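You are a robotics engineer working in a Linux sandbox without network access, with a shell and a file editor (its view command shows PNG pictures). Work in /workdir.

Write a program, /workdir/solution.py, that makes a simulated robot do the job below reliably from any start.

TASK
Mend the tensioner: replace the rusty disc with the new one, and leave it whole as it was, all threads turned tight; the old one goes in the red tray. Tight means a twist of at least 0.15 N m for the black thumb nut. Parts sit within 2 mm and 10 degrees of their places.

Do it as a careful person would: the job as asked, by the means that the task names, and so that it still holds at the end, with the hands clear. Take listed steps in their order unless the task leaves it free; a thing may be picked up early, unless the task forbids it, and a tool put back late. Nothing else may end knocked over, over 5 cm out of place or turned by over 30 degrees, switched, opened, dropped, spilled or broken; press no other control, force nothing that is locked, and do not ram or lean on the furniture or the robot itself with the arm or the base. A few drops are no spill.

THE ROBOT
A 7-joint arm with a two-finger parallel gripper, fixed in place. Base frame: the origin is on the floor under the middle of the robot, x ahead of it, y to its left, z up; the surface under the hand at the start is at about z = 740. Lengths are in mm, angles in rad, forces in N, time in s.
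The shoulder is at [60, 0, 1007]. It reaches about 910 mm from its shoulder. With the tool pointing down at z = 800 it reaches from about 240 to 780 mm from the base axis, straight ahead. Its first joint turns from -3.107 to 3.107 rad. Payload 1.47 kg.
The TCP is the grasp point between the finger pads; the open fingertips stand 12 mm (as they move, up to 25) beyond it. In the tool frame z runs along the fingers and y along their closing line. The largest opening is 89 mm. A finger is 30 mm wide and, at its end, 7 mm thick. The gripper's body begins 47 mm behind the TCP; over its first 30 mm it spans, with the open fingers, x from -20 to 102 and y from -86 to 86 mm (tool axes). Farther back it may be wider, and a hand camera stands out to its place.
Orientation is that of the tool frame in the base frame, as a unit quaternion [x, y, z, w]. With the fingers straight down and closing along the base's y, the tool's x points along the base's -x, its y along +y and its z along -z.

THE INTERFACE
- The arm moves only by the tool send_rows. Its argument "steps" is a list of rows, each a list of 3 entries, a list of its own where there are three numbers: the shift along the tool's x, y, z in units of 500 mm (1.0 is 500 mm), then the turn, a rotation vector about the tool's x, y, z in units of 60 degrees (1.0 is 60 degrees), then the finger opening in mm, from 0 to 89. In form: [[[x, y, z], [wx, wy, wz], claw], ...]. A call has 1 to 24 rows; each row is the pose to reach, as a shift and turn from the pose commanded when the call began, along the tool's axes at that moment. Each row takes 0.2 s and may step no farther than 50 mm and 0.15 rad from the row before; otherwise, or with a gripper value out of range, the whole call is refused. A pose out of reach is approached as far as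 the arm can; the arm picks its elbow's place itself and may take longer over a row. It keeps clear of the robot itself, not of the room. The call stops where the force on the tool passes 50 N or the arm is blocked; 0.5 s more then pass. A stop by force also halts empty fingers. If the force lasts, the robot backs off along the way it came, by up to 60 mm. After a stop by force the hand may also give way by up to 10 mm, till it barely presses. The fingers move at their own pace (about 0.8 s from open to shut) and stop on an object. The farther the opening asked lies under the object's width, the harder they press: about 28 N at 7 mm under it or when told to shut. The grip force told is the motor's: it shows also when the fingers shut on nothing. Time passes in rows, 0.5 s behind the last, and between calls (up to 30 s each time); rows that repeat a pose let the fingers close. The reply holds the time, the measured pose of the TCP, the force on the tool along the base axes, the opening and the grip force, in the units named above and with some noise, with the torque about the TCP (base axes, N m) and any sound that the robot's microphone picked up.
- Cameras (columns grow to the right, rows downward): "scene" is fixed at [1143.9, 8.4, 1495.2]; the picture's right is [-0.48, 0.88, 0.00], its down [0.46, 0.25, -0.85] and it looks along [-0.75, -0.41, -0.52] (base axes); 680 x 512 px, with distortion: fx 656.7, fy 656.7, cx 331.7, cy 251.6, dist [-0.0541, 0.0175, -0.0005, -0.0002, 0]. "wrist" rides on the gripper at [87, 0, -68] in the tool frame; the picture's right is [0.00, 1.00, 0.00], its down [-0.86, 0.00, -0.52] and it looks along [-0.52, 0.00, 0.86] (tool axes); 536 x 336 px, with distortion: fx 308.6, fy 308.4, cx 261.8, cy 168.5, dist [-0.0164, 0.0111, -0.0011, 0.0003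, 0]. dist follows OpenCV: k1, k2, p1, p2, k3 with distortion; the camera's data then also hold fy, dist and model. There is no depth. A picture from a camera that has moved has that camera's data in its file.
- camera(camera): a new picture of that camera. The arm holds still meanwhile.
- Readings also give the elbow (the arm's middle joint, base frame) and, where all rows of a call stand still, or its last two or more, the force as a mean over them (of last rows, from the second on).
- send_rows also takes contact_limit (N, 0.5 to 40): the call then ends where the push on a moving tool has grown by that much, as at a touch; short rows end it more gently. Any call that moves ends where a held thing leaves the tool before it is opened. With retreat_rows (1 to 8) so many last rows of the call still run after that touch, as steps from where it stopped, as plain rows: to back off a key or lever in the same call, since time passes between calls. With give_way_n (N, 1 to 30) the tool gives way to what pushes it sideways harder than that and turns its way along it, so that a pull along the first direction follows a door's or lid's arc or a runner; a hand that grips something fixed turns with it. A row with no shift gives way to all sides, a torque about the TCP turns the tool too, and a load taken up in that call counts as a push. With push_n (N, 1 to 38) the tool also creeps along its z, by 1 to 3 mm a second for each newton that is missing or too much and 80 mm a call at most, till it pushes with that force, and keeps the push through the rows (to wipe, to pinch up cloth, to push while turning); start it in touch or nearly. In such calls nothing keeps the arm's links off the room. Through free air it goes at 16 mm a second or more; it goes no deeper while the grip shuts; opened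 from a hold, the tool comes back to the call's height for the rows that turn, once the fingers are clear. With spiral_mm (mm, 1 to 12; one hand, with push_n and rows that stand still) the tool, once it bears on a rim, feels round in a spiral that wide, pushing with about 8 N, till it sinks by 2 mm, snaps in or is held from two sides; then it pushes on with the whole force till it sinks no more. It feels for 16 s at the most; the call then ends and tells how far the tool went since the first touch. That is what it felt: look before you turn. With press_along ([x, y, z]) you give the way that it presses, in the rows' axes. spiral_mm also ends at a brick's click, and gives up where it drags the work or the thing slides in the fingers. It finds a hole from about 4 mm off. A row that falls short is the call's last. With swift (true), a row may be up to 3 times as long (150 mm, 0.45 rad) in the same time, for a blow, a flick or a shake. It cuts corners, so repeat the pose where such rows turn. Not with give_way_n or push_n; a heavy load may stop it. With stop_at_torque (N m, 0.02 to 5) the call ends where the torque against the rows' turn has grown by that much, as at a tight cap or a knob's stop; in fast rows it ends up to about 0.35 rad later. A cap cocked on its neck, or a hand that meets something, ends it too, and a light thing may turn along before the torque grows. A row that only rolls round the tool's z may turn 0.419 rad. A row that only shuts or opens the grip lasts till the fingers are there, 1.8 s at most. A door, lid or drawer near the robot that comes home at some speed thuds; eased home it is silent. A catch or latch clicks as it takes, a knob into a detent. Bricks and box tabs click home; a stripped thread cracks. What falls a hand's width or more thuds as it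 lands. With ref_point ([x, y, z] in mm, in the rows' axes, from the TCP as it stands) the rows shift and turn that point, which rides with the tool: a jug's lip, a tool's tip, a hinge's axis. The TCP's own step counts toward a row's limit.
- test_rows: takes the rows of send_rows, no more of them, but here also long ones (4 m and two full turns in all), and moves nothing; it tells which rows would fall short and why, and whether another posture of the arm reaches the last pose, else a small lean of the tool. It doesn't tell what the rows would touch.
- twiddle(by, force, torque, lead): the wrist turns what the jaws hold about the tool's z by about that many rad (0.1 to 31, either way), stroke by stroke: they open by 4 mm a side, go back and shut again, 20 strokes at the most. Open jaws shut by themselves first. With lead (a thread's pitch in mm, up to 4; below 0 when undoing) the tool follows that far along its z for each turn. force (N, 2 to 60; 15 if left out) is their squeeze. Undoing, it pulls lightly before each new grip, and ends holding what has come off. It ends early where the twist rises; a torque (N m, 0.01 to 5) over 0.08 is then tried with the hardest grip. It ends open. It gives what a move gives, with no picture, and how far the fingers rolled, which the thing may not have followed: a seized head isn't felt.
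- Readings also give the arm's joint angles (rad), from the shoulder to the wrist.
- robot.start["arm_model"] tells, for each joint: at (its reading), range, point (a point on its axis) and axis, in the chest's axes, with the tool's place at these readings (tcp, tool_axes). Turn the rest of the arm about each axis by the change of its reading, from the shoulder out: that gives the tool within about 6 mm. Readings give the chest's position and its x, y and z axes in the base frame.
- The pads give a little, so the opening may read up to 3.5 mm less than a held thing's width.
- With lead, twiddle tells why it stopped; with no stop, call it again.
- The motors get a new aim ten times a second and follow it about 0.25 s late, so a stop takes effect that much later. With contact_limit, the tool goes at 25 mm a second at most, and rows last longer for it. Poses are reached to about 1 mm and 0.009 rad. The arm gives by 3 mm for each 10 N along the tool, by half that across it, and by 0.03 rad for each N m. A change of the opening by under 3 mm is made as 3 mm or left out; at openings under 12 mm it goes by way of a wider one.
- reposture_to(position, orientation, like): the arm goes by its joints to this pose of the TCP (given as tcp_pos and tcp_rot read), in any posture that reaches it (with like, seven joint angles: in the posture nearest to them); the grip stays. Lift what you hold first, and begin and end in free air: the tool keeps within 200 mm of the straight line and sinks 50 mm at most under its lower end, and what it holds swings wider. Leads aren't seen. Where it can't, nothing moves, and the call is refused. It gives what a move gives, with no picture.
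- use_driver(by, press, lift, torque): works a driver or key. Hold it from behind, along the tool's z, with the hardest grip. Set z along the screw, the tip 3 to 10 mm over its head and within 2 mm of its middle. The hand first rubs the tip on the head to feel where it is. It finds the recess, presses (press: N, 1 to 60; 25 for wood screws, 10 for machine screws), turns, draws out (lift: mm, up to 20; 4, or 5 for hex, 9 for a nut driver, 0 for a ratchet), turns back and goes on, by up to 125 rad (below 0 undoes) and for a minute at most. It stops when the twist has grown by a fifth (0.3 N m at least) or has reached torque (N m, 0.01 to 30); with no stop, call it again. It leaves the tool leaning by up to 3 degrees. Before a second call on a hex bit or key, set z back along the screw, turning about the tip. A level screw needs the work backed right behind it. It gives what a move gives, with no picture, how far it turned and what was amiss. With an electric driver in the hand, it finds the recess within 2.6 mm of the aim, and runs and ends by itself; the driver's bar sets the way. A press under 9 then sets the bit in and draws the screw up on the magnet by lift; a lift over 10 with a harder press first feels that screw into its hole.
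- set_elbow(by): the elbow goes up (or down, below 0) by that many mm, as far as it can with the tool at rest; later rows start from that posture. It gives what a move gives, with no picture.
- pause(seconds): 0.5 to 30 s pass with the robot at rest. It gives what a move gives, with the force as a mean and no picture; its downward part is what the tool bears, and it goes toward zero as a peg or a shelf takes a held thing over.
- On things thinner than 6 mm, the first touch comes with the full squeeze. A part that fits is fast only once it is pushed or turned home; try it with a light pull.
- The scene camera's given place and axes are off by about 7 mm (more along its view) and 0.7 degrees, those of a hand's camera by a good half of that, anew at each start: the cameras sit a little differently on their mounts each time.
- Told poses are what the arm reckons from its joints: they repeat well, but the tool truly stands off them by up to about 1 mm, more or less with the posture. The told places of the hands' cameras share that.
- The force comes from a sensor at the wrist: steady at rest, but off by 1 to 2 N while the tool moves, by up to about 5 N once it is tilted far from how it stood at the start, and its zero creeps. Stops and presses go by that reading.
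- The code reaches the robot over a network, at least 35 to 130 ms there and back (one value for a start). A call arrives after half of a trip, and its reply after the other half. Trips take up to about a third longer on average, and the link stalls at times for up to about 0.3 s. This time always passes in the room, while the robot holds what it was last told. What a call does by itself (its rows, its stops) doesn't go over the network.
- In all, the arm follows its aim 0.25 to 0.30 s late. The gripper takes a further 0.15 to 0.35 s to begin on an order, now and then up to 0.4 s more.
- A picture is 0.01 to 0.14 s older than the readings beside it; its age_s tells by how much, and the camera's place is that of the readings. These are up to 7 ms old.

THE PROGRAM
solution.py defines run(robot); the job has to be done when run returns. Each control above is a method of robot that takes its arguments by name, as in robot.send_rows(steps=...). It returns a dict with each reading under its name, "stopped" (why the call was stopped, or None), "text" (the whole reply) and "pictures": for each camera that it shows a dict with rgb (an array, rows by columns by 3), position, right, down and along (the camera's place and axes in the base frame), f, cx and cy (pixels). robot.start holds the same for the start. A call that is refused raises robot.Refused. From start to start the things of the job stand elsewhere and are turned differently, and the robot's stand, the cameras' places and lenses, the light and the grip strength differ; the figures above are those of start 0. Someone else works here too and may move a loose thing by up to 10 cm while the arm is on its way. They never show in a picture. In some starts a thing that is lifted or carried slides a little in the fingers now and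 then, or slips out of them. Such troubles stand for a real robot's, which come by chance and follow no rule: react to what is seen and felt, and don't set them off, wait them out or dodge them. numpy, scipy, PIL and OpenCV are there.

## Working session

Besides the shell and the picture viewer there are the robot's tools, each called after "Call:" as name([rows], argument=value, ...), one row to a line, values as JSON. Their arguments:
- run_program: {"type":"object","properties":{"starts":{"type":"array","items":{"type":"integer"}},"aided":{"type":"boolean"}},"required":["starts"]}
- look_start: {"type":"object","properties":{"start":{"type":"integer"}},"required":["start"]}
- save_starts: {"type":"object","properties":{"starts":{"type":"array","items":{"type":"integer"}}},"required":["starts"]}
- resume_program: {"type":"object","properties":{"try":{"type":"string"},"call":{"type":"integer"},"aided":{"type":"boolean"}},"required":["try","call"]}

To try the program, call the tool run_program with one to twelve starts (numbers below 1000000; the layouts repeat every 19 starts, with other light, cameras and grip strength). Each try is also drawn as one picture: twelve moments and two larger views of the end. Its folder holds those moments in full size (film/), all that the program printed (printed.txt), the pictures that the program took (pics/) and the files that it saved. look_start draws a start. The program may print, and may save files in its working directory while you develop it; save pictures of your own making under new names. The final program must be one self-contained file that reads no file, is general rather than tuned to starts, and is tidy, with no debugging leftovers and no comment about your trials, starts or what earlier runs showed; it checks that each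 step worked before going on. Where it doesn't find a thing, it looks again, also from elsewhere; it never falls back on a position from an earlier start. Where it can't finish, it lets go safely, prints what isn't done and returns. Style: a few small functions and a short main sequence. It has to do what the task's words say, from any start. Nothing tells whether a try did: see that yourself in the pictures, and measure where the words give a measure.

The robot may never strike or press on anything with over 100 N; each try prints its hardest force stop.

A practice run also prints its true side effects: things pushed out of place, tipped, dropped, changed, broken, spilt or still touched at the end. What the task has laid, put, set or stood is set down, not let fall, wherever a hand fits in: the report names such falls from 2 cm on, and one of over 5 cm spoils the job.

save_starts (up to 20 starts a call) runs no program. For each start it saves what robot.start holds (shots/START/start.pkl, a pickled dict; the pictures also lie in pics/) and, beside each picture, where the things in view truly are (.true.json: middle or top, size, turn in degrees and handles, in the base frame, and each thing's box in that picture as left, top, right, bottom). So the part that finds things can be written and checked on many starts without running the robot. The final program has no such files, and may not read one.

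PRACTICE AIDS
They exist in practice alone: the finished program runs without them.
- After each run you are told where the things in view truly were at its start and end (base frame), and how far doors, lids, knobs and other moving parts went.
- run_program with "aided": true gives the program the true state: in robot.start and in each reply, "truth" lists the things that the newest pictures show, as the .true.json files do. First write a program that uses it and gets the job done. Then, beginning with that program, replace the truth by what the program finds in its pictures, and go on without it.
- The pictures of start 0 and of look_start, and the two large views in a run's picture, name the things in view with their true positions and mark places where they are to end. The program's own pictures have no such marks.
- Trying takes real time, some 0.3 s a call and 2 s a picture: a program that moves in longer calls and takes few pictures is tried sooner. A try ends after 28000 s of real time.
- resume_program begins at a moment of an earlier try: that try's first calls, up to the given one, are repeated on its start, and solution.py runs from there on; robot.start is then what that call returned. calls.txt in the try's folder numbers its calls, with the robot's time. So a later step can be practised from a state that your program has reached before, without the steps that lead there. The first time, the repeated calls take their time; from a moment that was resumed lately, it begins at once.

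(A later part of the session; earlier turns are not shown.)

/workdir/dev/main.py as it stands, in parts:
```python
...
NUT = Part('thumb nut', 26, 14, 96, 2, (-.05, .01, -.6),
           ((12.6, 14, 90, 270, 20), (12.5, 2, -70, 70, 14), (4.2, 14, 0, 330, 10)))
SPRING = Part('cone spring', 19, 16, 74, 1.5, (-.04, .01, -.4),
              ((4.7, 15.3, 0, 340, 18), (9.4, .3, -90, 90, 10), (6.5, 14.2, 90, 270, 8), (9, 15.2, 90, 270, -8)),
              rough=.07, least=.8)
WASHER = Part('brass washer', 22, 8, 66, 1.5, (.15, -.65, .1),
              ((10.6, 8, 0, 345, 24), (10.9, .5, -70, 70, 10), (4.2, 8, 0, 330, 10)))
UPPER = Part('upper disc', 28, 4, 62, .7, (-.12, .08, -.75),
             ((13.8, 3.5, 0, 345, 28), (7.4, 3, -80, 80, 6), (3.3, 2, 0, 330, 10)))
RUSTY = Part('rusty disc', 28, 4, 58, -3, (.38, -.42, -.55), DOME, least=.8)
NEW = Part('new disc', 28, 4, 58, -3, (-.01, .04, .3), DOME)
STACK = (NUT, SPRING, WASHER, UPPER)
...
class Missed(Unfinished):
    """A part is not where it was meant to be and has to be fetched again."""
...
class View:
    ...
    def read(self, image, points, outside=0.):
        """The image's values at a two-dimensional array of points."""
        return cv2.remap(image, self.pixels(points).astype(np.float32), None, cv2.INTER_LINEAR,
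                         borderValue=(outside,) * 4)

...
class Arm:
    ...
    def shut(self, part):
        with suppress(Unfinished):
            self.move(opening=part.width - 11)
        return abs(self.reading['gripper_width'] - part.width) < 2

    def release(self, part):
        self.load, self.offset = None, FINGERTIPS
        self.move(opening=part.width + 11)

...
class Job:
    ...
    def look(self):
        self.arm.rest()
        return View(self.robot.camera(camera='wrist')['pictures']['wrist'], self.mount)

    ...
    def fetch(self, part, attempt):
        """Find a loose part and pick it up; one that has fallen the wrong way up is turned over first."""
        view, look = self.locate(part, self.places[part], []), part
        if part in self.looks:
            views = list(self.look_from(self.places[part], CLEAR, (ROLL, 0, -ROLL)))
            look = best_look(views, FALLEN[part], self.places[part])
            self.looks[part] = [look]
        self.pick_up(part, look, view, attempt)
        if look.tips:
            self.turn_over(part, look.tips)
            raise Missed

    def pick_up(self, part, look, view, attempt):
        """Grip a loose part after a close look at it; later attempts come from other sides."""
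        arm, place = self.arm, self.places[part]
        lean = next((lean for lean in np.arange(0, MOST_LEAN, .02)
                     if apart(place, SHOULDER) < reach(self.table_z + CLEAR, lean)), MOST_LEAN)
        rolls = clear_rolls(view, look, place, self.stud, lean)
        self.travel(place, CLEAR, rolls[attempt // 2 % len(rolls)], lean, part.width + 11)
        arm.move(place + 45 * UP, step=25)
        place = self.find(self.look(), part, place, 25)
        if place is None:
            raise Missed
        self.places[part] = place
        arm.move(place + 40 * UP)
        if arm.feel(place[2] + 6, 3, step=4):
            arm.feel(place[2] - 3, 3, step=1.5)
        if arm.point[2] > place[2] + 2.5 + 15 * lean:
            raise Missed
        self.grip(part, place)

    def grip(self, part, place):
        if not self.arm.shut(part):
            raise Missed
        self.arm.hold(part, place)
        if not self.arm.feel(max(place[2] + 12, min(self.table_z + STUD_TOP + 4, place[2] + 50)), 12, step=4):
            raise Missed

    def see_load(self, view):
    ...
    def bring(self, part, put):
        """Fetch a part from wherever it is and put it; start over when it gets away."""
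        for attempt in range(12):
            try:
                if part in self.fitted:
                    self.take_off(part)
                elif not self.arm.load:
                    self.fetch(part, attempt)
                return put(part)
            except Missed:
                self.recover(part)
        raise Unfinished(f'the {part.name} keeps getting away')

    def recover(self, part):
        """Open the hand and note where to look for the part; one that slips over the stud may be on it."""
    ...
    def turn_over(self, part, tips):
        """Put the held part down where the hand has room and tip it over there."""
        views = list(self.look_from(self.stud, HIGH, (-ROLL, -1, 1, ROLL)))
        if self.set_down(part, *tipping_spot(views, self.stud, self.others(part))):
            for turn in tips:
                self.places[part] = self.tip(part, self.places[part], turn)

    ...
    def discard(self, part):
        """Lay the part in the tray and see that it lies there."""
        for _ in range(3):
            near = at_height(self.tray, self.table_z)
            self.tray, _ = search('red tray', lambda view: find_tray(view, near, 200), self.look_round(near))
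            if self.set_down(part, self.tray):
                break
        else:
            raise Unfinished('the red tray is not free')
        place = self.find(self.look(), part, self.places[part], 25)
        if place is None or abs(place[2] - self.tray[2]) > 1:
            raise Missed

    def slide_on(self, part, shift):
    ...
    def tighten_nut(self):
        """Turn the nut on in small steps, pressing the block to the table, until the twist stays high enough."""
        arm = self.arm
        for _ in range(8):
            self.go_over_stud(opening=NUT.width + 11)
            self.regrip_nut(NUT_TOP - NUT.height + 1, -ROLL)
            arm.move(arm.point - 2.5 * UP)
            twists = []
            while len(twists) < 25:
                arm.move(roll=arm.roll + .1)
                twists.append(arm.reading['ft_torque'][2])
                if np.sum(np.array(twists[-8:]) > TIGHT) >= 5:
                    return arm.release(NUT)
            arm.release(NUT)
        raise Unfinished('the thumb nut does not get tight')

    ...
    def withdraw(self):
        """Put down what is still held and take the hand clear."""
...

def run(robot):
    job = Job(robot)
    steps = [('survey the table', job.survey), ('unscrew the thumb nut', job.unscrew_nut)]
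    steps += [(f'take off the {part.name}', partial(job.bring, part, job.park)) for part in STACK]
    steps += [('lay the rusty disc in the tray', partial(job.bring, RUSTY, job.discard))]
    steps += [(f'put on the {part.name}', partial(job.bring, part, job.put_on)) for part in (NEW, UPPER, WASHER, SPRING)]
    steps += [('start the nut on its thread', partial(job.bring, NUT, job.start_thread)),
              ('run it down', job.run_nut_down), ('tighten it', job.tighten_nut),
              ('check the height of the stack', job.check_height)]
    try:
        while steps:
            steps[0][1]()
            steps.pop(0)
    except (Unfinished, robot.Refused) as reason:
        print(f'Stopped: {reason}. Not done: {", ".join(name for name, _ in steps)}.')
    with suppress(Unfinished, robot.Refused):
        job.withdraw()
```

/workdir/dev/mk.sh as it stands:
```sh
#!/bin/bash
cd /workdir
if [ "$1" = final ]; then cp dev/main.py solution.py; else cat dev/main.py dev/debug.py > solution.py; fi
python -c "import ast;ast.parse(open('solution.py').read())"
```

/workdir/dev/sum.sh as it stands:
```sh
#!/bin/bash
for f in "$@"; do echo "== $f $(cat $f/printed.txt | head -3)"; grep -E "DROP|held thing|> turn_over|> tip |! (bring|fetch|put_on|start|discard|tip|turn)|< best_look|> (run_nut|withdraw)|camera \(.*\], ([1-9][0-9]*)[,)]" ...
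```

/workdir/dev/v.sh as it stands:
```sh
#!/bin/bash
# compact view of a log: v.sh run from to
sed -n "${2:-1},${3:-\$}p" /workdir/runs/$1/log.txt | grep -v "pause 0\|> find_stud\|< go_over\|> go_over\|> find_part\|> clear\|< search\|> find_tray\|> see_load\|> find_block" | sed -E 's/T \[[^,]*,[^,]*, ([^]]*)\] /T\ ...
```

Call:
run_program(starts=[66,67,68,69,70,71,72,73,74,75,76,77], aided=true)

```text
start 66: the program ran to its end; ended at 524 s after 342 calls; force stops 0; side effects: none; picture: runs/026_start66/film.png
truly, at the start (base frame, mm): green service block middle [514.0, 371.0, 791.0], turned -89.0 degrees; disc middle [614.0, 476.0, 760.0], turned 95.0 degrees; disc middle [514.0, 371.0, 804.0], turned -89.0 degrees; brass pressure washer middle [514.0, 371.0, 810.0], turned -89.0 degrees; cone spring middle [514.0, 371.0, 822.0], turned -89.0 degrees; black thumb nut middle [514.0, 371.0, 837.0], turned -89.0 degrees; rusty disc middle [514.0, 371.0, 800.0], turned -89.0 degrees; red tray top [614.0, 124.0, 744.0], turned -66.0 degrees
truly, at the end (base frame, mm): green service block middle [514.0, 371.0, 791.0], turned -89.0 degrees; disc middle [515.0, 371.0, 800.0], turned 47.0 degrees; disc middle [514.0, 371.0, 804.0], turned -90.0 degrees; brass pressure washer middle [515.0, 371.0, 810.0], turned -134.0 degrees; cone spring middle [515.0, 371.0, 822.0], turned -89.0 degrees; black thumb nut middle [514.0, 371.0, 837.0], turned 142.0 degrees; rusty disc middle [615.0, 123.0, 746.0], turned -116.0 degrees; red tray top [614.0, 124.0, 744.0], turned -66.0 degrees; red tray middle [614.0, 124.0, 751.0], turned -66.0 degrees; peg board middle [638.0, 539.0, 752.0], turned -85.0 degrees

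start 67: the program ran to its end; ended at 560 s after 379 calls; force stops 0; side effects: none; picture: runs/026_start67/film.png
truly, at the start (base frame, mm): green service block middle [639.0, 301.0, 791.0], turned -84.0 degrees; disc middle [661.0, 426.0, 760.0], turned 80.0 degrees; disc middle [639.0, 301.0, 804.0], turned -84.0 degrees; brass pressure washer middle [639.0, 301.0, 810.0], turned -84.0 degrees; cone spring middle [639.0, 301.0, 822.0], turned -84.0 degrees; black thumb nut middle [639.0, 301.0, 837.0], turned -84.0 degrees; rusty disc middle [639.0, 301.0, 800.0], turned -84.0 degrees; red tray top [672.0, 98.0, 744.0], turned -67.0 degrees
truly, at the end (base frame, mm): green service block middle [639.0, 301.0, 791.0], turned -84.0 degrees; disc middle [640.0, 301.0, 800.0], turned 72.0 degrees; disc middle [639.0, 301.0, 804.0], turned -84.0 degrees; brass pressure washer middle [640.0, 300.0, 810.0], turned -85.0 degrees; cone spring middle [639.0, 301.0, 822.0], turned -85.0 degrees; black thumb nut middle [639.0, 301.0, 837.0], turned 116.0 degrees; rusty disc middle [673.0, 98.0, 746.0], turned -103.0 degrees; red tray top [672.0, 98.0, 744.0], turned -67.0 degrees; red tray middle [672.0, 98.0, 751.0], turned -67.0 degrees; peg board middle [701.0, 479.0, 752.0], turned -101.0 degrees; tensioner leaflet middle [929.0, 324.0, 873.0], turned -100.0 degrees

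start 68: the program ran to its end; ended at 518 s after 337 calls; force stops 0; side effects: none; picture: runs/026_start68/film.png
truly, at the start (base frame, mm): green service block middle [475.0, 316.0, 791.0], turned -123.0 degrees; disc middle [485.0, 441.0, 760.0], turned 87.0 degrees; disc middle [475.0, 316.0, 804.0], turned -123.0 degrees; brass pressure washer middle [475.0, 316.0, 810.0], turned -123.0 degrees; cone spring middle [475.0, 316.0, 822.0], turned -123.0 degrees; black thumb nut middle [475.0, 316.0, 837.0], turned -123.0 degrees; rusty disc middle [475.0, 316.0, 800.0], turned -123.0 degrees; red tray top [503.0, 62.0, 744.0], turned -99.0 degrees; red tray middle [503.0, 62.0, 751.0], turned -99.0 degrees
truly, at the end (base frame, mm): green service block middle [475.0, 316.0, 791.0], turned -123.0 degrees; disc middle [476.0, 316.0, 800.0], turned 127.0 degrees; disc middle [476.0, 316.0, 804.0], turned -123.0 degrees; brass pressure washer middle [476.0, 316.0, 810.0], turned -123.0 degrees; cone spring middle [476.0, 316.0, 822.0], turned -124.0 degrees; black thumb nut middle [475.0, 316.0, 837.0], turned 25.0 degrees; rusty disc middle [505.0, 62.0, 746.0], turned -154.0 degrees; red tray top [503.0, 62.0, 744.0], turned -99.0 degrees; red tray middle [503.0, 62.0, 751.0], turned -99.0 degrees; peg board middle [519.0, 499.0, 752.0], turned -93.0 degrees; tensioner leaflet middle [770.0, 293.0, 873.0], turned -86.0 degrees

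start 69: the program ran to its end; ended at 537 s after 357 calls; force stops 0; side effects: none; picture: runs/026_start69/film.png
truly, at the start (base frame, mm): green service block middle [589.0, 226.0, 791.0], turned -101.0 degrees; disc middle [517.0, 365.0, 760.0], turned 111.0 degrees; disc middle [589.0, 226.0, 804.0], turned -101.0 degrees; brass pressure washer middle [589.0, 226.0, 810.0], turned -101.0 degrees; cone spring middle [589.0, 226.0, 822.0], turned -101.0 degrees; black thumb nut middle [589.0, 226.0, 837.0], turned -101.0 degrees; rusty disc middle [589.0, 226.0, 800.0], turned -101.0 degrees; red tray top [500.0, 45.0, 744.0], turned -92.0 degrees; peg board middle [524.0, 432.0, 752.0], turned -69.0 degrees; red tray middle [500.0, 45.0, 751.0], turned -92.0 degrees; tensioner leaflet middle [780.0, 170.0, 873.0], turned -97.0 degrees
truly, at the end (base frame, mm): green service block middle [589.0, 226.0, 791.0], turned -102.0 degrees; disc middle [589.0, 226.0, 800.0], turned 145.0 degrees; disc middle [589.0, 226.0, 804.0], turned -103.0 degrees; brass pressure washer middle [589.0, 226.0, 810.0], turned -148.0 degrees; cone spring middle [589.0, 226.0, 822.0], turned -103.0 degrees; black thumb nut middle [589.0, 226.0, 837.0], turned 79.0 degrees; rusty disc middle [501.0, 46.0, 746.0], turned -121.0 degrees; red tray top [501.0, 45.0, 744.0], turned -92.0 degrees; red tray middle [501.0, 45.0, 751.0], turned -92.0 degrees; peg board middle [524.0, 432.0, 752.0], turned -69.0 degrees; tensioner leaflet middle [780.0, 170.0, 873.0], turned -97.0 degrees

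start 70: the program ran to its end; ended at 538 s after 344 calls; force stops 0; side effects: none; picture: runs/026_start70/film.png
truly, at the start (base frame, mm): green service block middle [651.0, 191.0, 791.0], turned -64.0 degrees; disc middle [626.0, 325.0, 760.0], turned 100.0 degrees; disc middle [651.0, 191.0, 804.0], turned -64.0 degrees; brass pressure washer middle [651.0, 191.0, 810.0], turned -64.0 degrees; cone spring middle [651.0, 191.0, 822.0], turned -64.0 degrees; black thumb nut middle [651.0, 191.0, 837.0], turned -64.0 degrees; rusty disc middle [651.0, 191.0, 800.0], turned -64.0 degrees; red tray top [581.0, 11.0, 744.0], turned -112.0 degrees; red tray middle [581.0, 11.0, 751.0], turned -112.0 degrees
truly, at the end (base frame, mm): green service block middle [652.0, 191.0, 791.0], turned -64.0 degrees; disc middle [652.0, 191.0, 800.0], turned 138.0 degrees; disc middle [652.0, 192.0, 804.0], turned -64.0 degrees; brass pressure washer middle [652.0, 191.0, 810.0], turned -77.0 degrees; cone spring middle [652.0, 192.0, 822.0], turned -111.0 degrees; black thumb nut middle [652.0, 191.0, 837.0], turned 99.0 degrees; rusty disc middle [582.0, 11.0, 746.0], turned -81.0 degrees; red tray top [581.0, 11.0, 744.0], turned -112.0 degrees; red tray middle [581.0, 11.0, 751.0], turned -112.0 degrees; peg board middle [645.0, 389.0, 752.0], turned -80.0 degrees; tensioner leaflet middle [908.0, 160.0, 873.0], turned -78.0 degrees

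start 71: the program ran to its end; ended at 514 s after 340 calls; force stops 0; side effects: none; picture: runs/026_start71/film.png
truly, at the start (base frame, mm): green service block middle [599.0, 339.0, 791.0], turned -134.0 degrees; disc middle [570.0, 469.0, 760.0], turned 101.0 degrees; disc middle [599.0, 339.0, 804.0], turned -134.0 degrees; brass pressure washer middle [599.0, 339.0, 810.0], turned -134.0 degrees; cone spring middle [599.0, 339.0, 822.0], turned -134.0 degrees; black thumb nut middle [599.0, 339.0, 837.0], turned -134.0 degrees; rusty disc middle [599.0, 339.0, 800.0], turned -134.0 degrees; red tray top [594.0, 112.0, 744.0], turned -92.0 degrees; red tray middle [594.0, 112.0, 751.0], turned -92.0 degrees
truly, at the end (base frame, mm): green service block middle [599.0, 339.0, 791.0], turned -134.0 degrees; disc middle [598.0, 339.0, 800.0], turned 91.0 degrees; disc middle [598.0, 339.0, 804.0], turned -134.0 degrees; brass pressure washer middle [598.0, 339.0, 810.0], turned -134.0 degrees; cone spring middle [598.0, 339.0, 822.0], turned -134.0 degrees; black thumb nut middle [599.0, 339.0, 837.0], turned 61.0 degrees; rusty disc middle [595.0, 111.0, 746.0], turned -153.0 degrees; red tray top [595.0, 112.0, 744.0], turned -92.0 degrees; red tray middle [595.0, 112.0, 751.0], turned -92.0 degrees; peg board middle [588.0, 534.0, 752.0], turned -79.0 degrees; tensioner leaflet middle [850.0, 283.0, 873.0], turned -99.0 degrees

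start 72: the program ran to its end; ended at 533 s after 341 calls; force stops 0; side effects: none; picture: runs/026_start72/film.png
truly, at the start (base frame, mm): green service block middle [656.0, 196.0, 791.0], turned -89.0 degrees; disc middle [614.0, 366.0, 760.0], turned 81.0 degrees; disc middle [656.0, 196.0, 804.0], turned -89.0 degrees; brass pressure washer middle [656.0, 196.0, 810.0], turned -89.0 degrees; cone spring middle [656.0, 196.0, 822.0], turned -89.0 degrees; black thumb nut middle [656.0, 196.0, 837.0], turned -89.0 degrees; rusty disc middle [656.0, 196.0, 800.0], turned -89.0 degrees; red tray top [690.0, 12.0, 744.0], turned -75.0 degrees
truly, at the end (base frame, mm): green service block middle [656.0, 196.0, 791.0], turned -89.0 degrees; disc middle [657.0, 196.0, 800.0], turned -93.0 degrees; disc middle [656.0, 197.0, 804.0], turned -92.0 degrees; brass pressure washer middle [656.0, 196.0, 810.0], turned -90.0 degrees; cone spring middle [656.0, 196.0, 822.0], turned -89.0 degrees; black thumb nut middle [656.0, 196.0, 837.0], turned 123.0 degrees; rusty disc middle [691.0, 12.0, 746.0], turned -106.0 degrees; red tray top [690.0, 12.0, 744.0], turned -75.0 degrees; red tray middle [690.0, 12.0, 751.0], turned -75.0 degrees; peg board middle [653.0, 421.0, 752.0], turned -99.0 degrees; tensioner leaflet middle [925.0, 225.0, 873.0], turned -105.0 degrees

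start 73: the program ran to its end; ended at 506 s after 337 calls; force stops 0; side effects: none; picture: runs/026_start73/film.png
truly, at the start (base frame, mm): green service block middle [195.0, -468.0, 791.0], turned 135.0 degrees; disc middle [388.0, -473.0, 760.0], turned 0.0 degrees; disc middle [195.0, -468.0, 804.0], turned 135.0 degrees; brass pressure washer middle [195.0, -468.0, 810.0], turned 135.0 degrees; cone spring middle [195.0, -468.0, 822.0], turned 135.0 degrees; black thumb nut middle [195.0, -468.0, 837.0], turned 135.0 degrees; rusty disc middle [195.0, -468.0, 800.0], turned 135.0 degrees; red tray top [28.0, -479.0, 744.0], turned -161.0 degrees; peg board middle [448.0, -503.0, 752.0], turned -180.0 degrees
truly, at the end (base frame, mm): green service block middle [194.0, -468.0, 791.0], turned 135.0 degrees; disc middle [195.0, -468.0, 800.0], turned 31.0 degrees; disc middle [194.0, -468.0, 804.0], turned 137.0 degrees; brass pressure washer middle [195.0, -468.0, 810.0], turned 136.0 degrees; cone spring middle [194.0, -468.0, 822.0], turned 135.0 degrees; black thumb nut middle [194.0, -468.0, 837.0], turned -45.0 degrees; rusty disc middle [29.0, -483.0, 746.0], turned 116.0 degrees; red tray top [28.0, -479.0, 744.0], turned -161.0 degrees; red tray middle [28.0, -479.0, 751.0], turned -161.0 degrees; tensioner leaflet middle [190.0, -713.0, 873.0], turned -173.0 degrees; peg board middle [448.0, -503.0, 752.0], turned -180.0 degrees

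start 74: the program ran to its end; ended at 542 s after 368 calls; force stops 0; side effects: none; picture: runs/026_start74/film.png
truly, at the start (base frame, mm): green service block middle [412.0, 356.0, 791.0], turned -86.0 degrees; disc middle [493.0, 478.0, 760.0], turned 120.0 degrees; disc middle [412.0, 356.0, 804.0], turned -86.0 degrees; brass pressure washer middle [412.0, 356.0, 810.0], turned -86.0 degrees; cone spring middle [412.0, 356.0, 822.0], turned -86.0 degrees; black thumb nut middle [412.0, 356.0, 837.0], turned -86.0 degrees; rusty disc middle [412.0, 356.0, 800.0], turned -86.0 degrees; red tray top [514.0, 111.0, 744.0], turned -112.0 degrees; red tray middle [514.0, 111.0, 751.0], turned -112.0 degrees; yellow t-shirt middle [622.0, -144.0, 748.0], its own corners (two of the hem, then the upper outer ends) [[688.0, -23.0, 742.0], [681.0, -24.0, 756.0], [759.0, -124.0, 749.0], [768.0, -135.0, 750.0]], the middle of its top edge [526.0, -47.0, 763.0], 32% lying open
truly, at the end (base frame, mm): green service block middle [412.0, 356.0, 791.0], turned -86.0 degrees; disc middle [413.0, 356.0, 800.0], turned 167.0 degrees; disc middle [412.0, 355.0, 804.0], turned -84.0 degrees; brass pressure washer middle [412.0, 355.0, 810.0], turned -86.0 degrees; cone spring middle [412.0, 355.0, 822.0], turned -86.0 degrees; black thumb nut middle [412.0, 356.0, 837.0], turned 95.0 degrees; rusty disc middle [516.0, 109.0, 746.0], turned -118.0 degrees; red tray top [514.0, 111.0, 744.0], turned -112.0 degrees; red tray middle [514.0, 111.0, 751.0], turned -112.0 degrees; peg board middle [488.0, 545.0, 752.0], turned -60.0 degrees

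start 75: the program ran to its end; ended at 570 s after 352 calls; force stops 0; side effects: none; picture: runs/026_start75/film.png
truly, at the start (base frame, mm): green service block middle [478.0, 151.0, 791.0], turned -81.0 degrees; disc middle [568.0, 331.0, 760.0], turned 90.0 degrees; disc middle [478.0, 151.0, 804.0], turned -81.0 degrees; brass pressure washer middle [478.0, 151.0, 810.0], turned -81.0 degrees; cone spring middle [478.0, 151.0, 822.0], turned -81.0 degrees; black thumb nut middle [478.0, 151.0, 837.0], turned -81.0 degrees; rusty disc middle [478.0, 151.0, 800.0], turned -81.0 degrees; red tray top [532.0, -36.0, 744.0], turned -74.0 degrees; peg board middle [598.0, 391.0, 752.0], turned -90.0 degrees
truly, at the end (base frame, mm): green service block middle [476.0, 150.0, 791.0], turned -83.0 degrees; disc middle [476.0, 150.0, 800.0], turned -22.0 degrees; disc middle [476.0, 150.0, 804.0], turned -129.0 degrees; brass pressure washer middle [476.0, 150.0, 810.0], turned -84.0 degrees; cone spring middle [476.0, 149.0, 822.0], turned -66.0 degrees; black thumb nut middle [476.0, 150.0, 837.0], turned -110.0 degrees; rusty disc middle [537.0, -36.0, 746.0], turned -105.0 degrees; red tray top [533.0, -36.0, 744.0], turned -74.0 degrees; red tray middle [533.0, -36.0, 751.0], turned -74.0 degrees; peg board middle [597.0, 391.0, 752.0], turned -90.0 degrees

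start 76: the program ran to its end; ended at 711 s after 463 calls; force stops 0; side effects: none; picture: runs/026_start76/film.png
truly, at the start (base frame, mm): green service block middle [277.0, -511.0, 791.0], turned 143.0 degrees; disc middle [422.0, -419.0, 760.0], turned 8.0 degrees; disc middle [277.0, -511.0, 804.0], turned 143.0 degrees; brass pressure washer middle [277.0, -511.0, 810.0], turned 143.0 degrees; cone spring middle [277.0, -511.0, 822.0], turned 143.0 degrees; black thumb nut middle [277.0, -511.0, 837.0], turned 143.0 degrees; rusty disc middle [277.0, -511.0, 800.0], turned 143.0 degrees; red tray top [94.0, -430.0, 744.0], turned 146.0 degrees; red tray middle [94.0, -430.0, 751.0], turned 146.0 degrees
truly, at the end (base frame, mm): green service block middle [277.0, -511.0, 791.0], turned 143.0 degrees; disc middle [277.0, -511.0, 800.0], turned 39.0 degrees; disc middle [277.0, -511.0, 804.0], turned -57.0 degrees; brass pressure washer middle [277.0, -511.0, 810.0], turned 143.0 degrees; cone spring middle [276.0, -512.0, 822.0], turned 143.0 degrees; black thumb nut middle [277.0, -511.0, 837.0], turned -17.0 degrees; rusty disc middle [93.0, -430.0, 746.0], turned 127.0 degrees; red tray top [94.0, -430.0, 744.0], turned 146.0 degrees; red tray middle [94.0, -430.0, 751.0], turned 146.0 degrees; peg board middle [486.0, -440.0, 752.0], turned -172.0 degrees; tensioner leaflet middle [291.0, -760.0, 873.0], turned 162.0 degrees

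start 77: the program ran to its end; ended at 535 s after 360 calls; force stops 0; side effects: none; picture: runs/026_start77/film.png
truly, at the start (base frame, mm): green service block middle [473.0, 326.0, 791.0], turned -64.0 degrees; disc middle [598.0, 466.0, 760.0], turned 87.0 degrees; disc middle [473.0, 326.0, 804.0], turned -64.0 degrees; brass pressure washer middle [473.0, 326.0, 810.0], turned -64.0 degrees; cone spring middle [473.0, 326.0, 822.0], turned -64.0 degrees; black thumb nut middle [473.0, 326.0, 837.0], turned -64.0 degrees; rusty disc middle [473.0, 326.0, 800.0], turned -64.0 degrees; red tray top [574.0, 166.0, 744.0], turned -115.0 degrees
truly, at the end (base frame, mm): green service block middle [473.0, 326.0, 791.0], turned -64.0 degrees; disc middle [473.0, 325.0, 800.0], turned 87.0 degrees; disc middle [473.0, 326.0, 804.0], turned -65.0 degrees; brass pressure washer middle [474.0, 326.0, 810.0], turned -64.0 degrees; cone spring middle [473.0, 326.0, 822.0], turned -64.0 degrees; black thumb nut middle [473.0, 326.0, 837.0], turned 148.0 degrees; rusty disc middle [575.0, 165.0, 746.0], turned -85.0 degrees; red tray top [574.0, 166.0, 744.0], turned -115.0 degrees; red tray middle [574.0, 166.0, 751.0], turned -115.0 degrees; peg board middle [631.0, 524.0, 752.0], turned -93.0 degrees
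```

```bash
cd /workdir; cat > dev/fin.sh <<'E'
#!/bin/bash
for f in "$@"; do echo -n "$(basename $f) [$(cat $f/printed.txt | head -2)] "; n=$(grep -n "> check_height" $f/log.txt | cut -d: -f1); [ -n "$n" ] && sed -n "$((n-9)),$((n-2))p" $f/log.txt | grep -o "T \[[^]]*\]" | awk -F, '{printf "%s", $3}' | tr -d ']'; echo " tries $(grep -c '> regrip_nut' $f/log.txt) slips $(grep -c 'held thing' $f/log.txt) missed $(grep -c '> recover' $f/log.txt)"; done
E
chmod +x dev/fin.sh; dev/fin.sh runs/026_*; dev/sum.sh runs/026_start76 runs/026_start75 runs/026_start69
```

```text
026_start66 []  -0.01 0.11 0.14 0.18 0.19 0.19 0.24 0.25 tries 20 slips 0 missed 0
026_start67 []  0.02 0.13 0.16 0.18 0.22 0.19 0.19 0.25 tries 20 slips 1 missed 1
026_start68 []  -0.02 0.15 0.14 0.18 0.24 0.26 0.21 0.22 tries 20 slips 0 missed 0
026_start69 []  -0.01 0.08 0.13 0.18 0.19 0.18 0.27 0.23 tries 20 slips 0 missed 1
026_start70 []  0.17 0.17 0.16 0.19 0.18 0.25 0.22 0.21 tries 20 slips 0 missed 0
026_start71 []  0.11 0.14 0.18 0.17 0.28 0.22 0.24 0.2 tries 20 slips 0 missed 0
026_start72 []  0.09 0.16 0.16 0.18 0.23 0.24 0.28 0.2 tries 20 slips 0 missed 0
026_start73 []  0.12 0.17 0.16 0.2 0.21 0.22 0.26 0.18 tries 20 slips 0 missed 0
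026_start74 []  0.13 0.14 0.17 0.21 0.21 0.19 0.21 0.27 tries 20 slips 1 missed 1
026_start75 []  0.15 0.14 0.11 0.19 0.22 0.24 0.22 0.24 tries 21 slips 0 missed 0
026_start76 []  0.06 0.13 0.14 0.19 0.22 0.2 0.18 0.19 tries 20 slips 1 missed 4
026_start77 []  0.13 0.15 0.19 0.21 0.28 0.24 0.17 0.18 tries 20 slips 1 missed 1
== runs/026_start76 
 304.6 #189 send_ 8 slip
 304.6 ! put_on Missed the upper disc has slipped
 337.4 < best_look new disc tips 1 axis 0.0 0.0 
 346.8 ! fetch Missed 
 373.1 < best_look new disc tips 1 axis 0.0 0.0 
 386.9 > turn_over upper disc (1.83)
 417.6 > tip upper disc [ 425.8 -235.4 740.1] 1.83
 444.8 ! fetch Missed 
 469.9 < best_look upper disc 
 604.8 > run_nut_down 
 706.9 > withdraw 
== runs/026_start75 
 456.3 > run_nut_down 
 564.9 > withdraw 
== runs/026_start69 
 342.7 ! fetch Missed 
 432.2 > run_nut_down 
 532.5 > withdraw 
```

View /workdir/runs/026_start76/film.png

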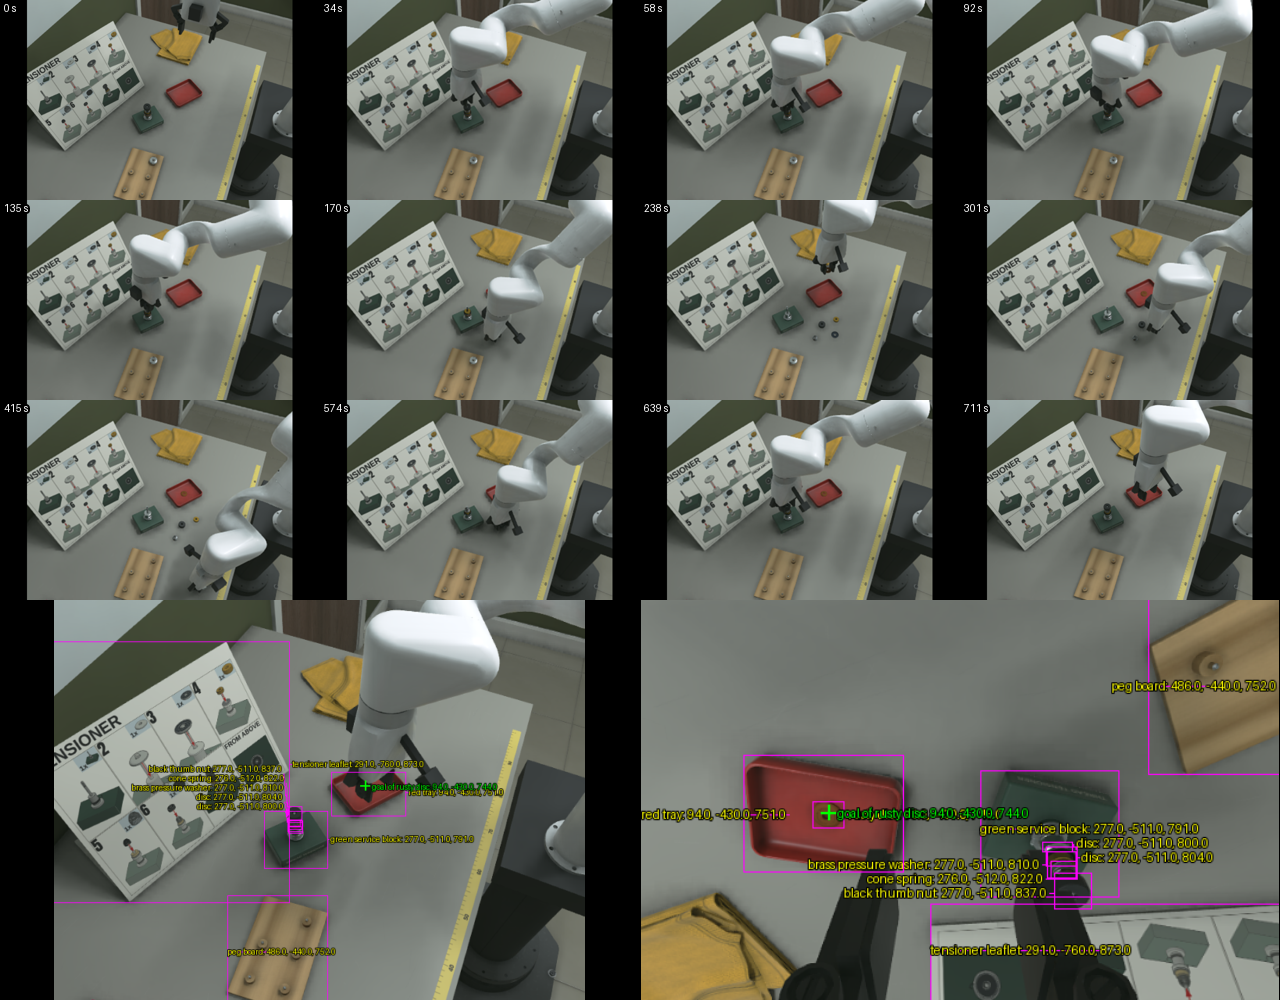

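```bash
cd /workdir; grep -n "camera (" runs/026_start76/log.txt | cut -c1-150 | tail -14; for s in 67 74 77 69; do dev/sum.sh runs/026_start$s | head -5; done; n=$(grep -n "! fetch Missed" runs/026_start76/log.txt | head -1 | cut -d: -f1); dev/v.sh 026_start76 $((n-14)) $n
```

```text
316: 286.4        #178 camera ('disc', [277.0, -511.0, 800.0], 0)
348: 308.0        #193 camera ('disc', [314.0, -501.0, 770.0], 0)
485: 390.9        #257 camera ('disc', [276.0, -513.0, 940.0], 0)
489: 394.8        #260 camera ('disc', [275.0, -512.0, 940.0], 0)
494: 400.8        #264 camera ('disc', [276.0, -511.0, 940.0], 0)
498: 404.6        #267 camera ('disc', [277.0, -512.0, 940.0], 0)
533: 453.2        #291 camera ('disc', [416.0, -251.0, 742.0], 180)
587: 490.1        #319 camera ('disc', [278.0, -511.0, 867.0], 180)
630: 521.8        #339 camera ('brass', [276.0, -511.0, 869.0], 0)
673: 552.3        #359 camera ('cone ', [277.0, -511.0, 873.0], 0)
691: 563.8        #366 camera ('cone ', [277.0, -512.0, 822.0], 0)
717: 583.0          #379 camera ('black', [276.0, -511.0, 872.0], 0, 13)
733: 590.4        #386 camera ('black', [277.0, -511.0, 843.0], 0, 13)
807: 686.8      #442 camera ('disc', [276.0, -511.0, 800.0], 0) ('cone ', [276.0, -512.0, 822.0], 0) ('black', [277.0, -511.0, 837.0], 0, 7)
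== runs/026_start67 
 202.2 #132 send_ 5 slip
 207.7 #137 camera ('disc', [494.0, 186.0, 742.0], 180)
 220.1 < best_look upper disc 
 324.5 < best_look upper disc 
== runs/026_start74 
 286.0 #189 send_ 5 slip
 286.0 ! put_on Missed the upper disc has slipped
 289.7 #193 camera ('disc', [342.0, 336.0, 742.0], 180)
 305.9 < best_look upper disc 
== runs/026_start77 
 175.4 #115 send_ 11 contact=12 slip
 225.3 #148 camera ('disc', [369.0, 273.0, 742.0], 180) ('rusty', [473.0, 325.0, 800.0], 0)
 329.7 < best_look brass washer 
 429.9 > run_nut_down 
== runs/026_start69 
 342.7 ! fetch Missed 
 432.2 > run_nut_down 
 532.5 > withdraw 
 337.4 < best_look new disc tips 1 axis 0.0 0.0 
 337.4 > pick_up upper disc new disc tips 1 axis 0.0 0.0 2
 337.4 < clear_rolls (-1.72,1.44,-1.44,-2.01,1.72,-2.30,1.15,-1.15) 
 340.3 #217 10 p [ 313.5 -501.4 889.8] F [0.1 0.2 0.2] T-0.01 w 88.8 
 341.8 #218 1 p [ 313.5 -501.4 889.8] F [ 0. 0.1 -0. ] T-0.01 w 39.1 
 342.8 #219 2 p [ 313.5 -502. 839.5] F [-0.2 0. 0. ] T-0.01 w 39.1 
 343.9 #221 camera
 343.9 < find_part [ 327.1 -490.9 740.1] 
 345.1 #222 1 p [ 326.9 -490.5 804.6] F [0.3 0.1 0.1] T0.0 w 39.1 
 346.8 #223 9 c3 p [ 327.6 -490.7 792.3] F [0.2 0.4 0.8] T-0.02 w 39.1 STOP5
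 346.8 ! pick_up Missed 
 346.8 ! fetch Missed 
```

```bash
cd /workdir; python - <<'E'
s=open('dev/main.py').read()
old=s[s.index("def run(robot):"):]
new='''def run(robot):
    job = Job(robot)
    steps = [('survey the table', job.survey),
             ('unscrew the thumb nut', job.unscrew_nut),
             *((f'take off the {part.name}', partial(job.bring, part, job.park)) for part in STACK),
             ('lay the rusty disc in the tray', partial(job.bring, RUSTY, job.discard)),
             *((f'put on the {part.name}', partial(job.bring, part, job.put_on))
               for part in (NEW, UPPER, WASHER, SPRING)),
             ('start the nut on its thread', partial(job.bring, NUT, job.start_thread)),
             ('run the nut down', job.run_nut_down),
             ('tighten the nut', job.tighten_nut),
             ('check the height of the stack', job.check_height)]
    for done, (_, step) in enumerate(steps):
        try:
            step()
        except (Unfinished, robot.Refused) as reason:
            print(f'Stopped: {reason}. Not done: {", ".join(name for name, _ in steps[done:])}.')
            break
    with suppress(Unfinished, robot.Refused):
        job.withdraw()
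'''
s=s.replace(old,new)
open('dev/main.py','w').write(s)
import ast,re,collections
t=ast.parse(s)
names=collections.Counter(re.findall(r'[A-Za-z_]\w*',s))
for n in ast.walk(t):
    if isinstance(n,(ast.FunctionDef,ast.ClassDef)) and names[n.name]<2: print('unused',n.name)
    if isinstance(n,ast.Name) and isinstance(n.ctx,ast.Store) and names[n.id]<2: print('unused',n.id)
    if isinstance(n,ast.alias) and names[n.asname or n.name]<2: print('unused import',n.name)
for f in ast.walk(t):
    if isinstance(f,ast.FunctionDef):
        src=ast.get_source_segment(s,f); c=collections.Counter(re.findall(r'[A-Za-z_]\w*',src))
        for n in ast.walk(f):
            k=n.id if isinstance(n,ast.Name) and isinstance(n.ctx,ast.Store) else n.arg if isinstance(n,ast.arg) else None
            if k and k not in('_','self') and c[k]<2: print('unused local',f.name,k)
        if f.end_lineno-f.lineno>20: print('long',f.name,f.end_lineno-f.lineno)
E
awk 'length>120{print FILENAME": "FNR": "length}' dev/main.py; grep -n "truth\|open(\|pickle\|print(" dev/main.py; dev/mk.sh final; cp dev/main.py dev/main_v26.py
```

```text
874:            print(f'Stopped: {reason}. Not done: {", ".join(name for name, _ in steps[done:])}.')
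```

```bash
cd /workdir; tail -22 runs/026_start66/calls.txt | cut -c1-220; ls runs/026_start66/pics | tail -3; cat runs/026_start66/pics/$(ls runs/026_start66/pics | grep json | tail -1) | head -c 600
```

```text
321 500.3 s camera
322 501.1 s send_rows
323 502.3 s send_rows
324 503.3 s send_rows
325 504.5 s send_rows
326 505.3 s send_rows
327 506.1 s send_rows
328 506.9 s send_rows
329 507.8 s send_rows
330 508.6 s send_rows
331 509.4 s send_rows
332 510.2 s send_rows
333 511.0 s send_rows
334 512.7 s send_rows
335 513.9 s send_rows
336 515.1 s send_rows
337 516.0 s send_rows
338 518.9 s send_rows
339 519.7 s send_rows
340 521.0 s send_rows
341 521.8 s send_rows
342 523.8 s send_rows
306_wrist.png
366_wrist.json
366_wrist.png
{"position": [428.6, 384.5, 957.8], "right": [0.1568, 0.9877, -0.0009], "down": [0.8446, -0.1337, 0.5186], "along": [0.512, -0.0821, -0.855], "f": 308.6, "cx": 261.8, "cy": 168.5, "fy": 308.4, "dist": [-0.0164, 0.0111, -0.0011, 0.0003, 0], "model": "radial", "age_s": 0.043}
```

```bash
cd /workdir; python - <<'E'
s=open('dev/main.py').read()
def rep(a,b):
    global s
    assert s.count(a)==1,(a,s.count(a))
    s=s.replace(a,b)
rep('''            self.turn_over(part, look.tips)
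            raise Missed
''','''            self.turn_over(part, look.tips)
            raise Missed(f'the {part.name} had to be turned over')
''')
rep('''        if place is None:
            raise Missed
        self.places[part] = place''','''        if place is None:
            raise Missed(f'the {part.name} is not where it was')
        self.places[part] = place''')
rep('''15 * lean:
            raise Missed
''','''15 * lean:
            raise Missed(f'the fingers do not get down beside the {part.name}')
''')
rep('''        if not self.arm.shut(part):
            raise Missed
''','''        if not self.arm.shut(part):
            raise Missed(f'the {part.name} is not between the fingers')
''')
rep('''12, step=4):
            raise Missed
''','''12, step=4):
            raise Missed(f'the {part.name} does not come free')
''')
rep('''self.tray[2]) > 1:
            raise Missed
''','''self.tray[2]) > 1:
            raise Missed(f'the {part.name} is not seen in the tray')
''')
rep('''            except Missed:
                self.recover(part)''','''            except Missed as reason:
                print(f'Trying again: {reason}.')
                self.recover(part)''')
rep('''>= 5:
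                    return arm.release(NUT)''','''>= 5:
                    print(f'The thumb nut is tight with {np.median(twists[-5:]):.2f} N m.')
                    return arm.release(NUT)''')
open('dev/main.py','w').write(s)
E
grep -n "raise Missed$" dev/main.py; dev/mk.sh final; cp dev/main.py dev/main_v27.py
```

```text
(no output)
```

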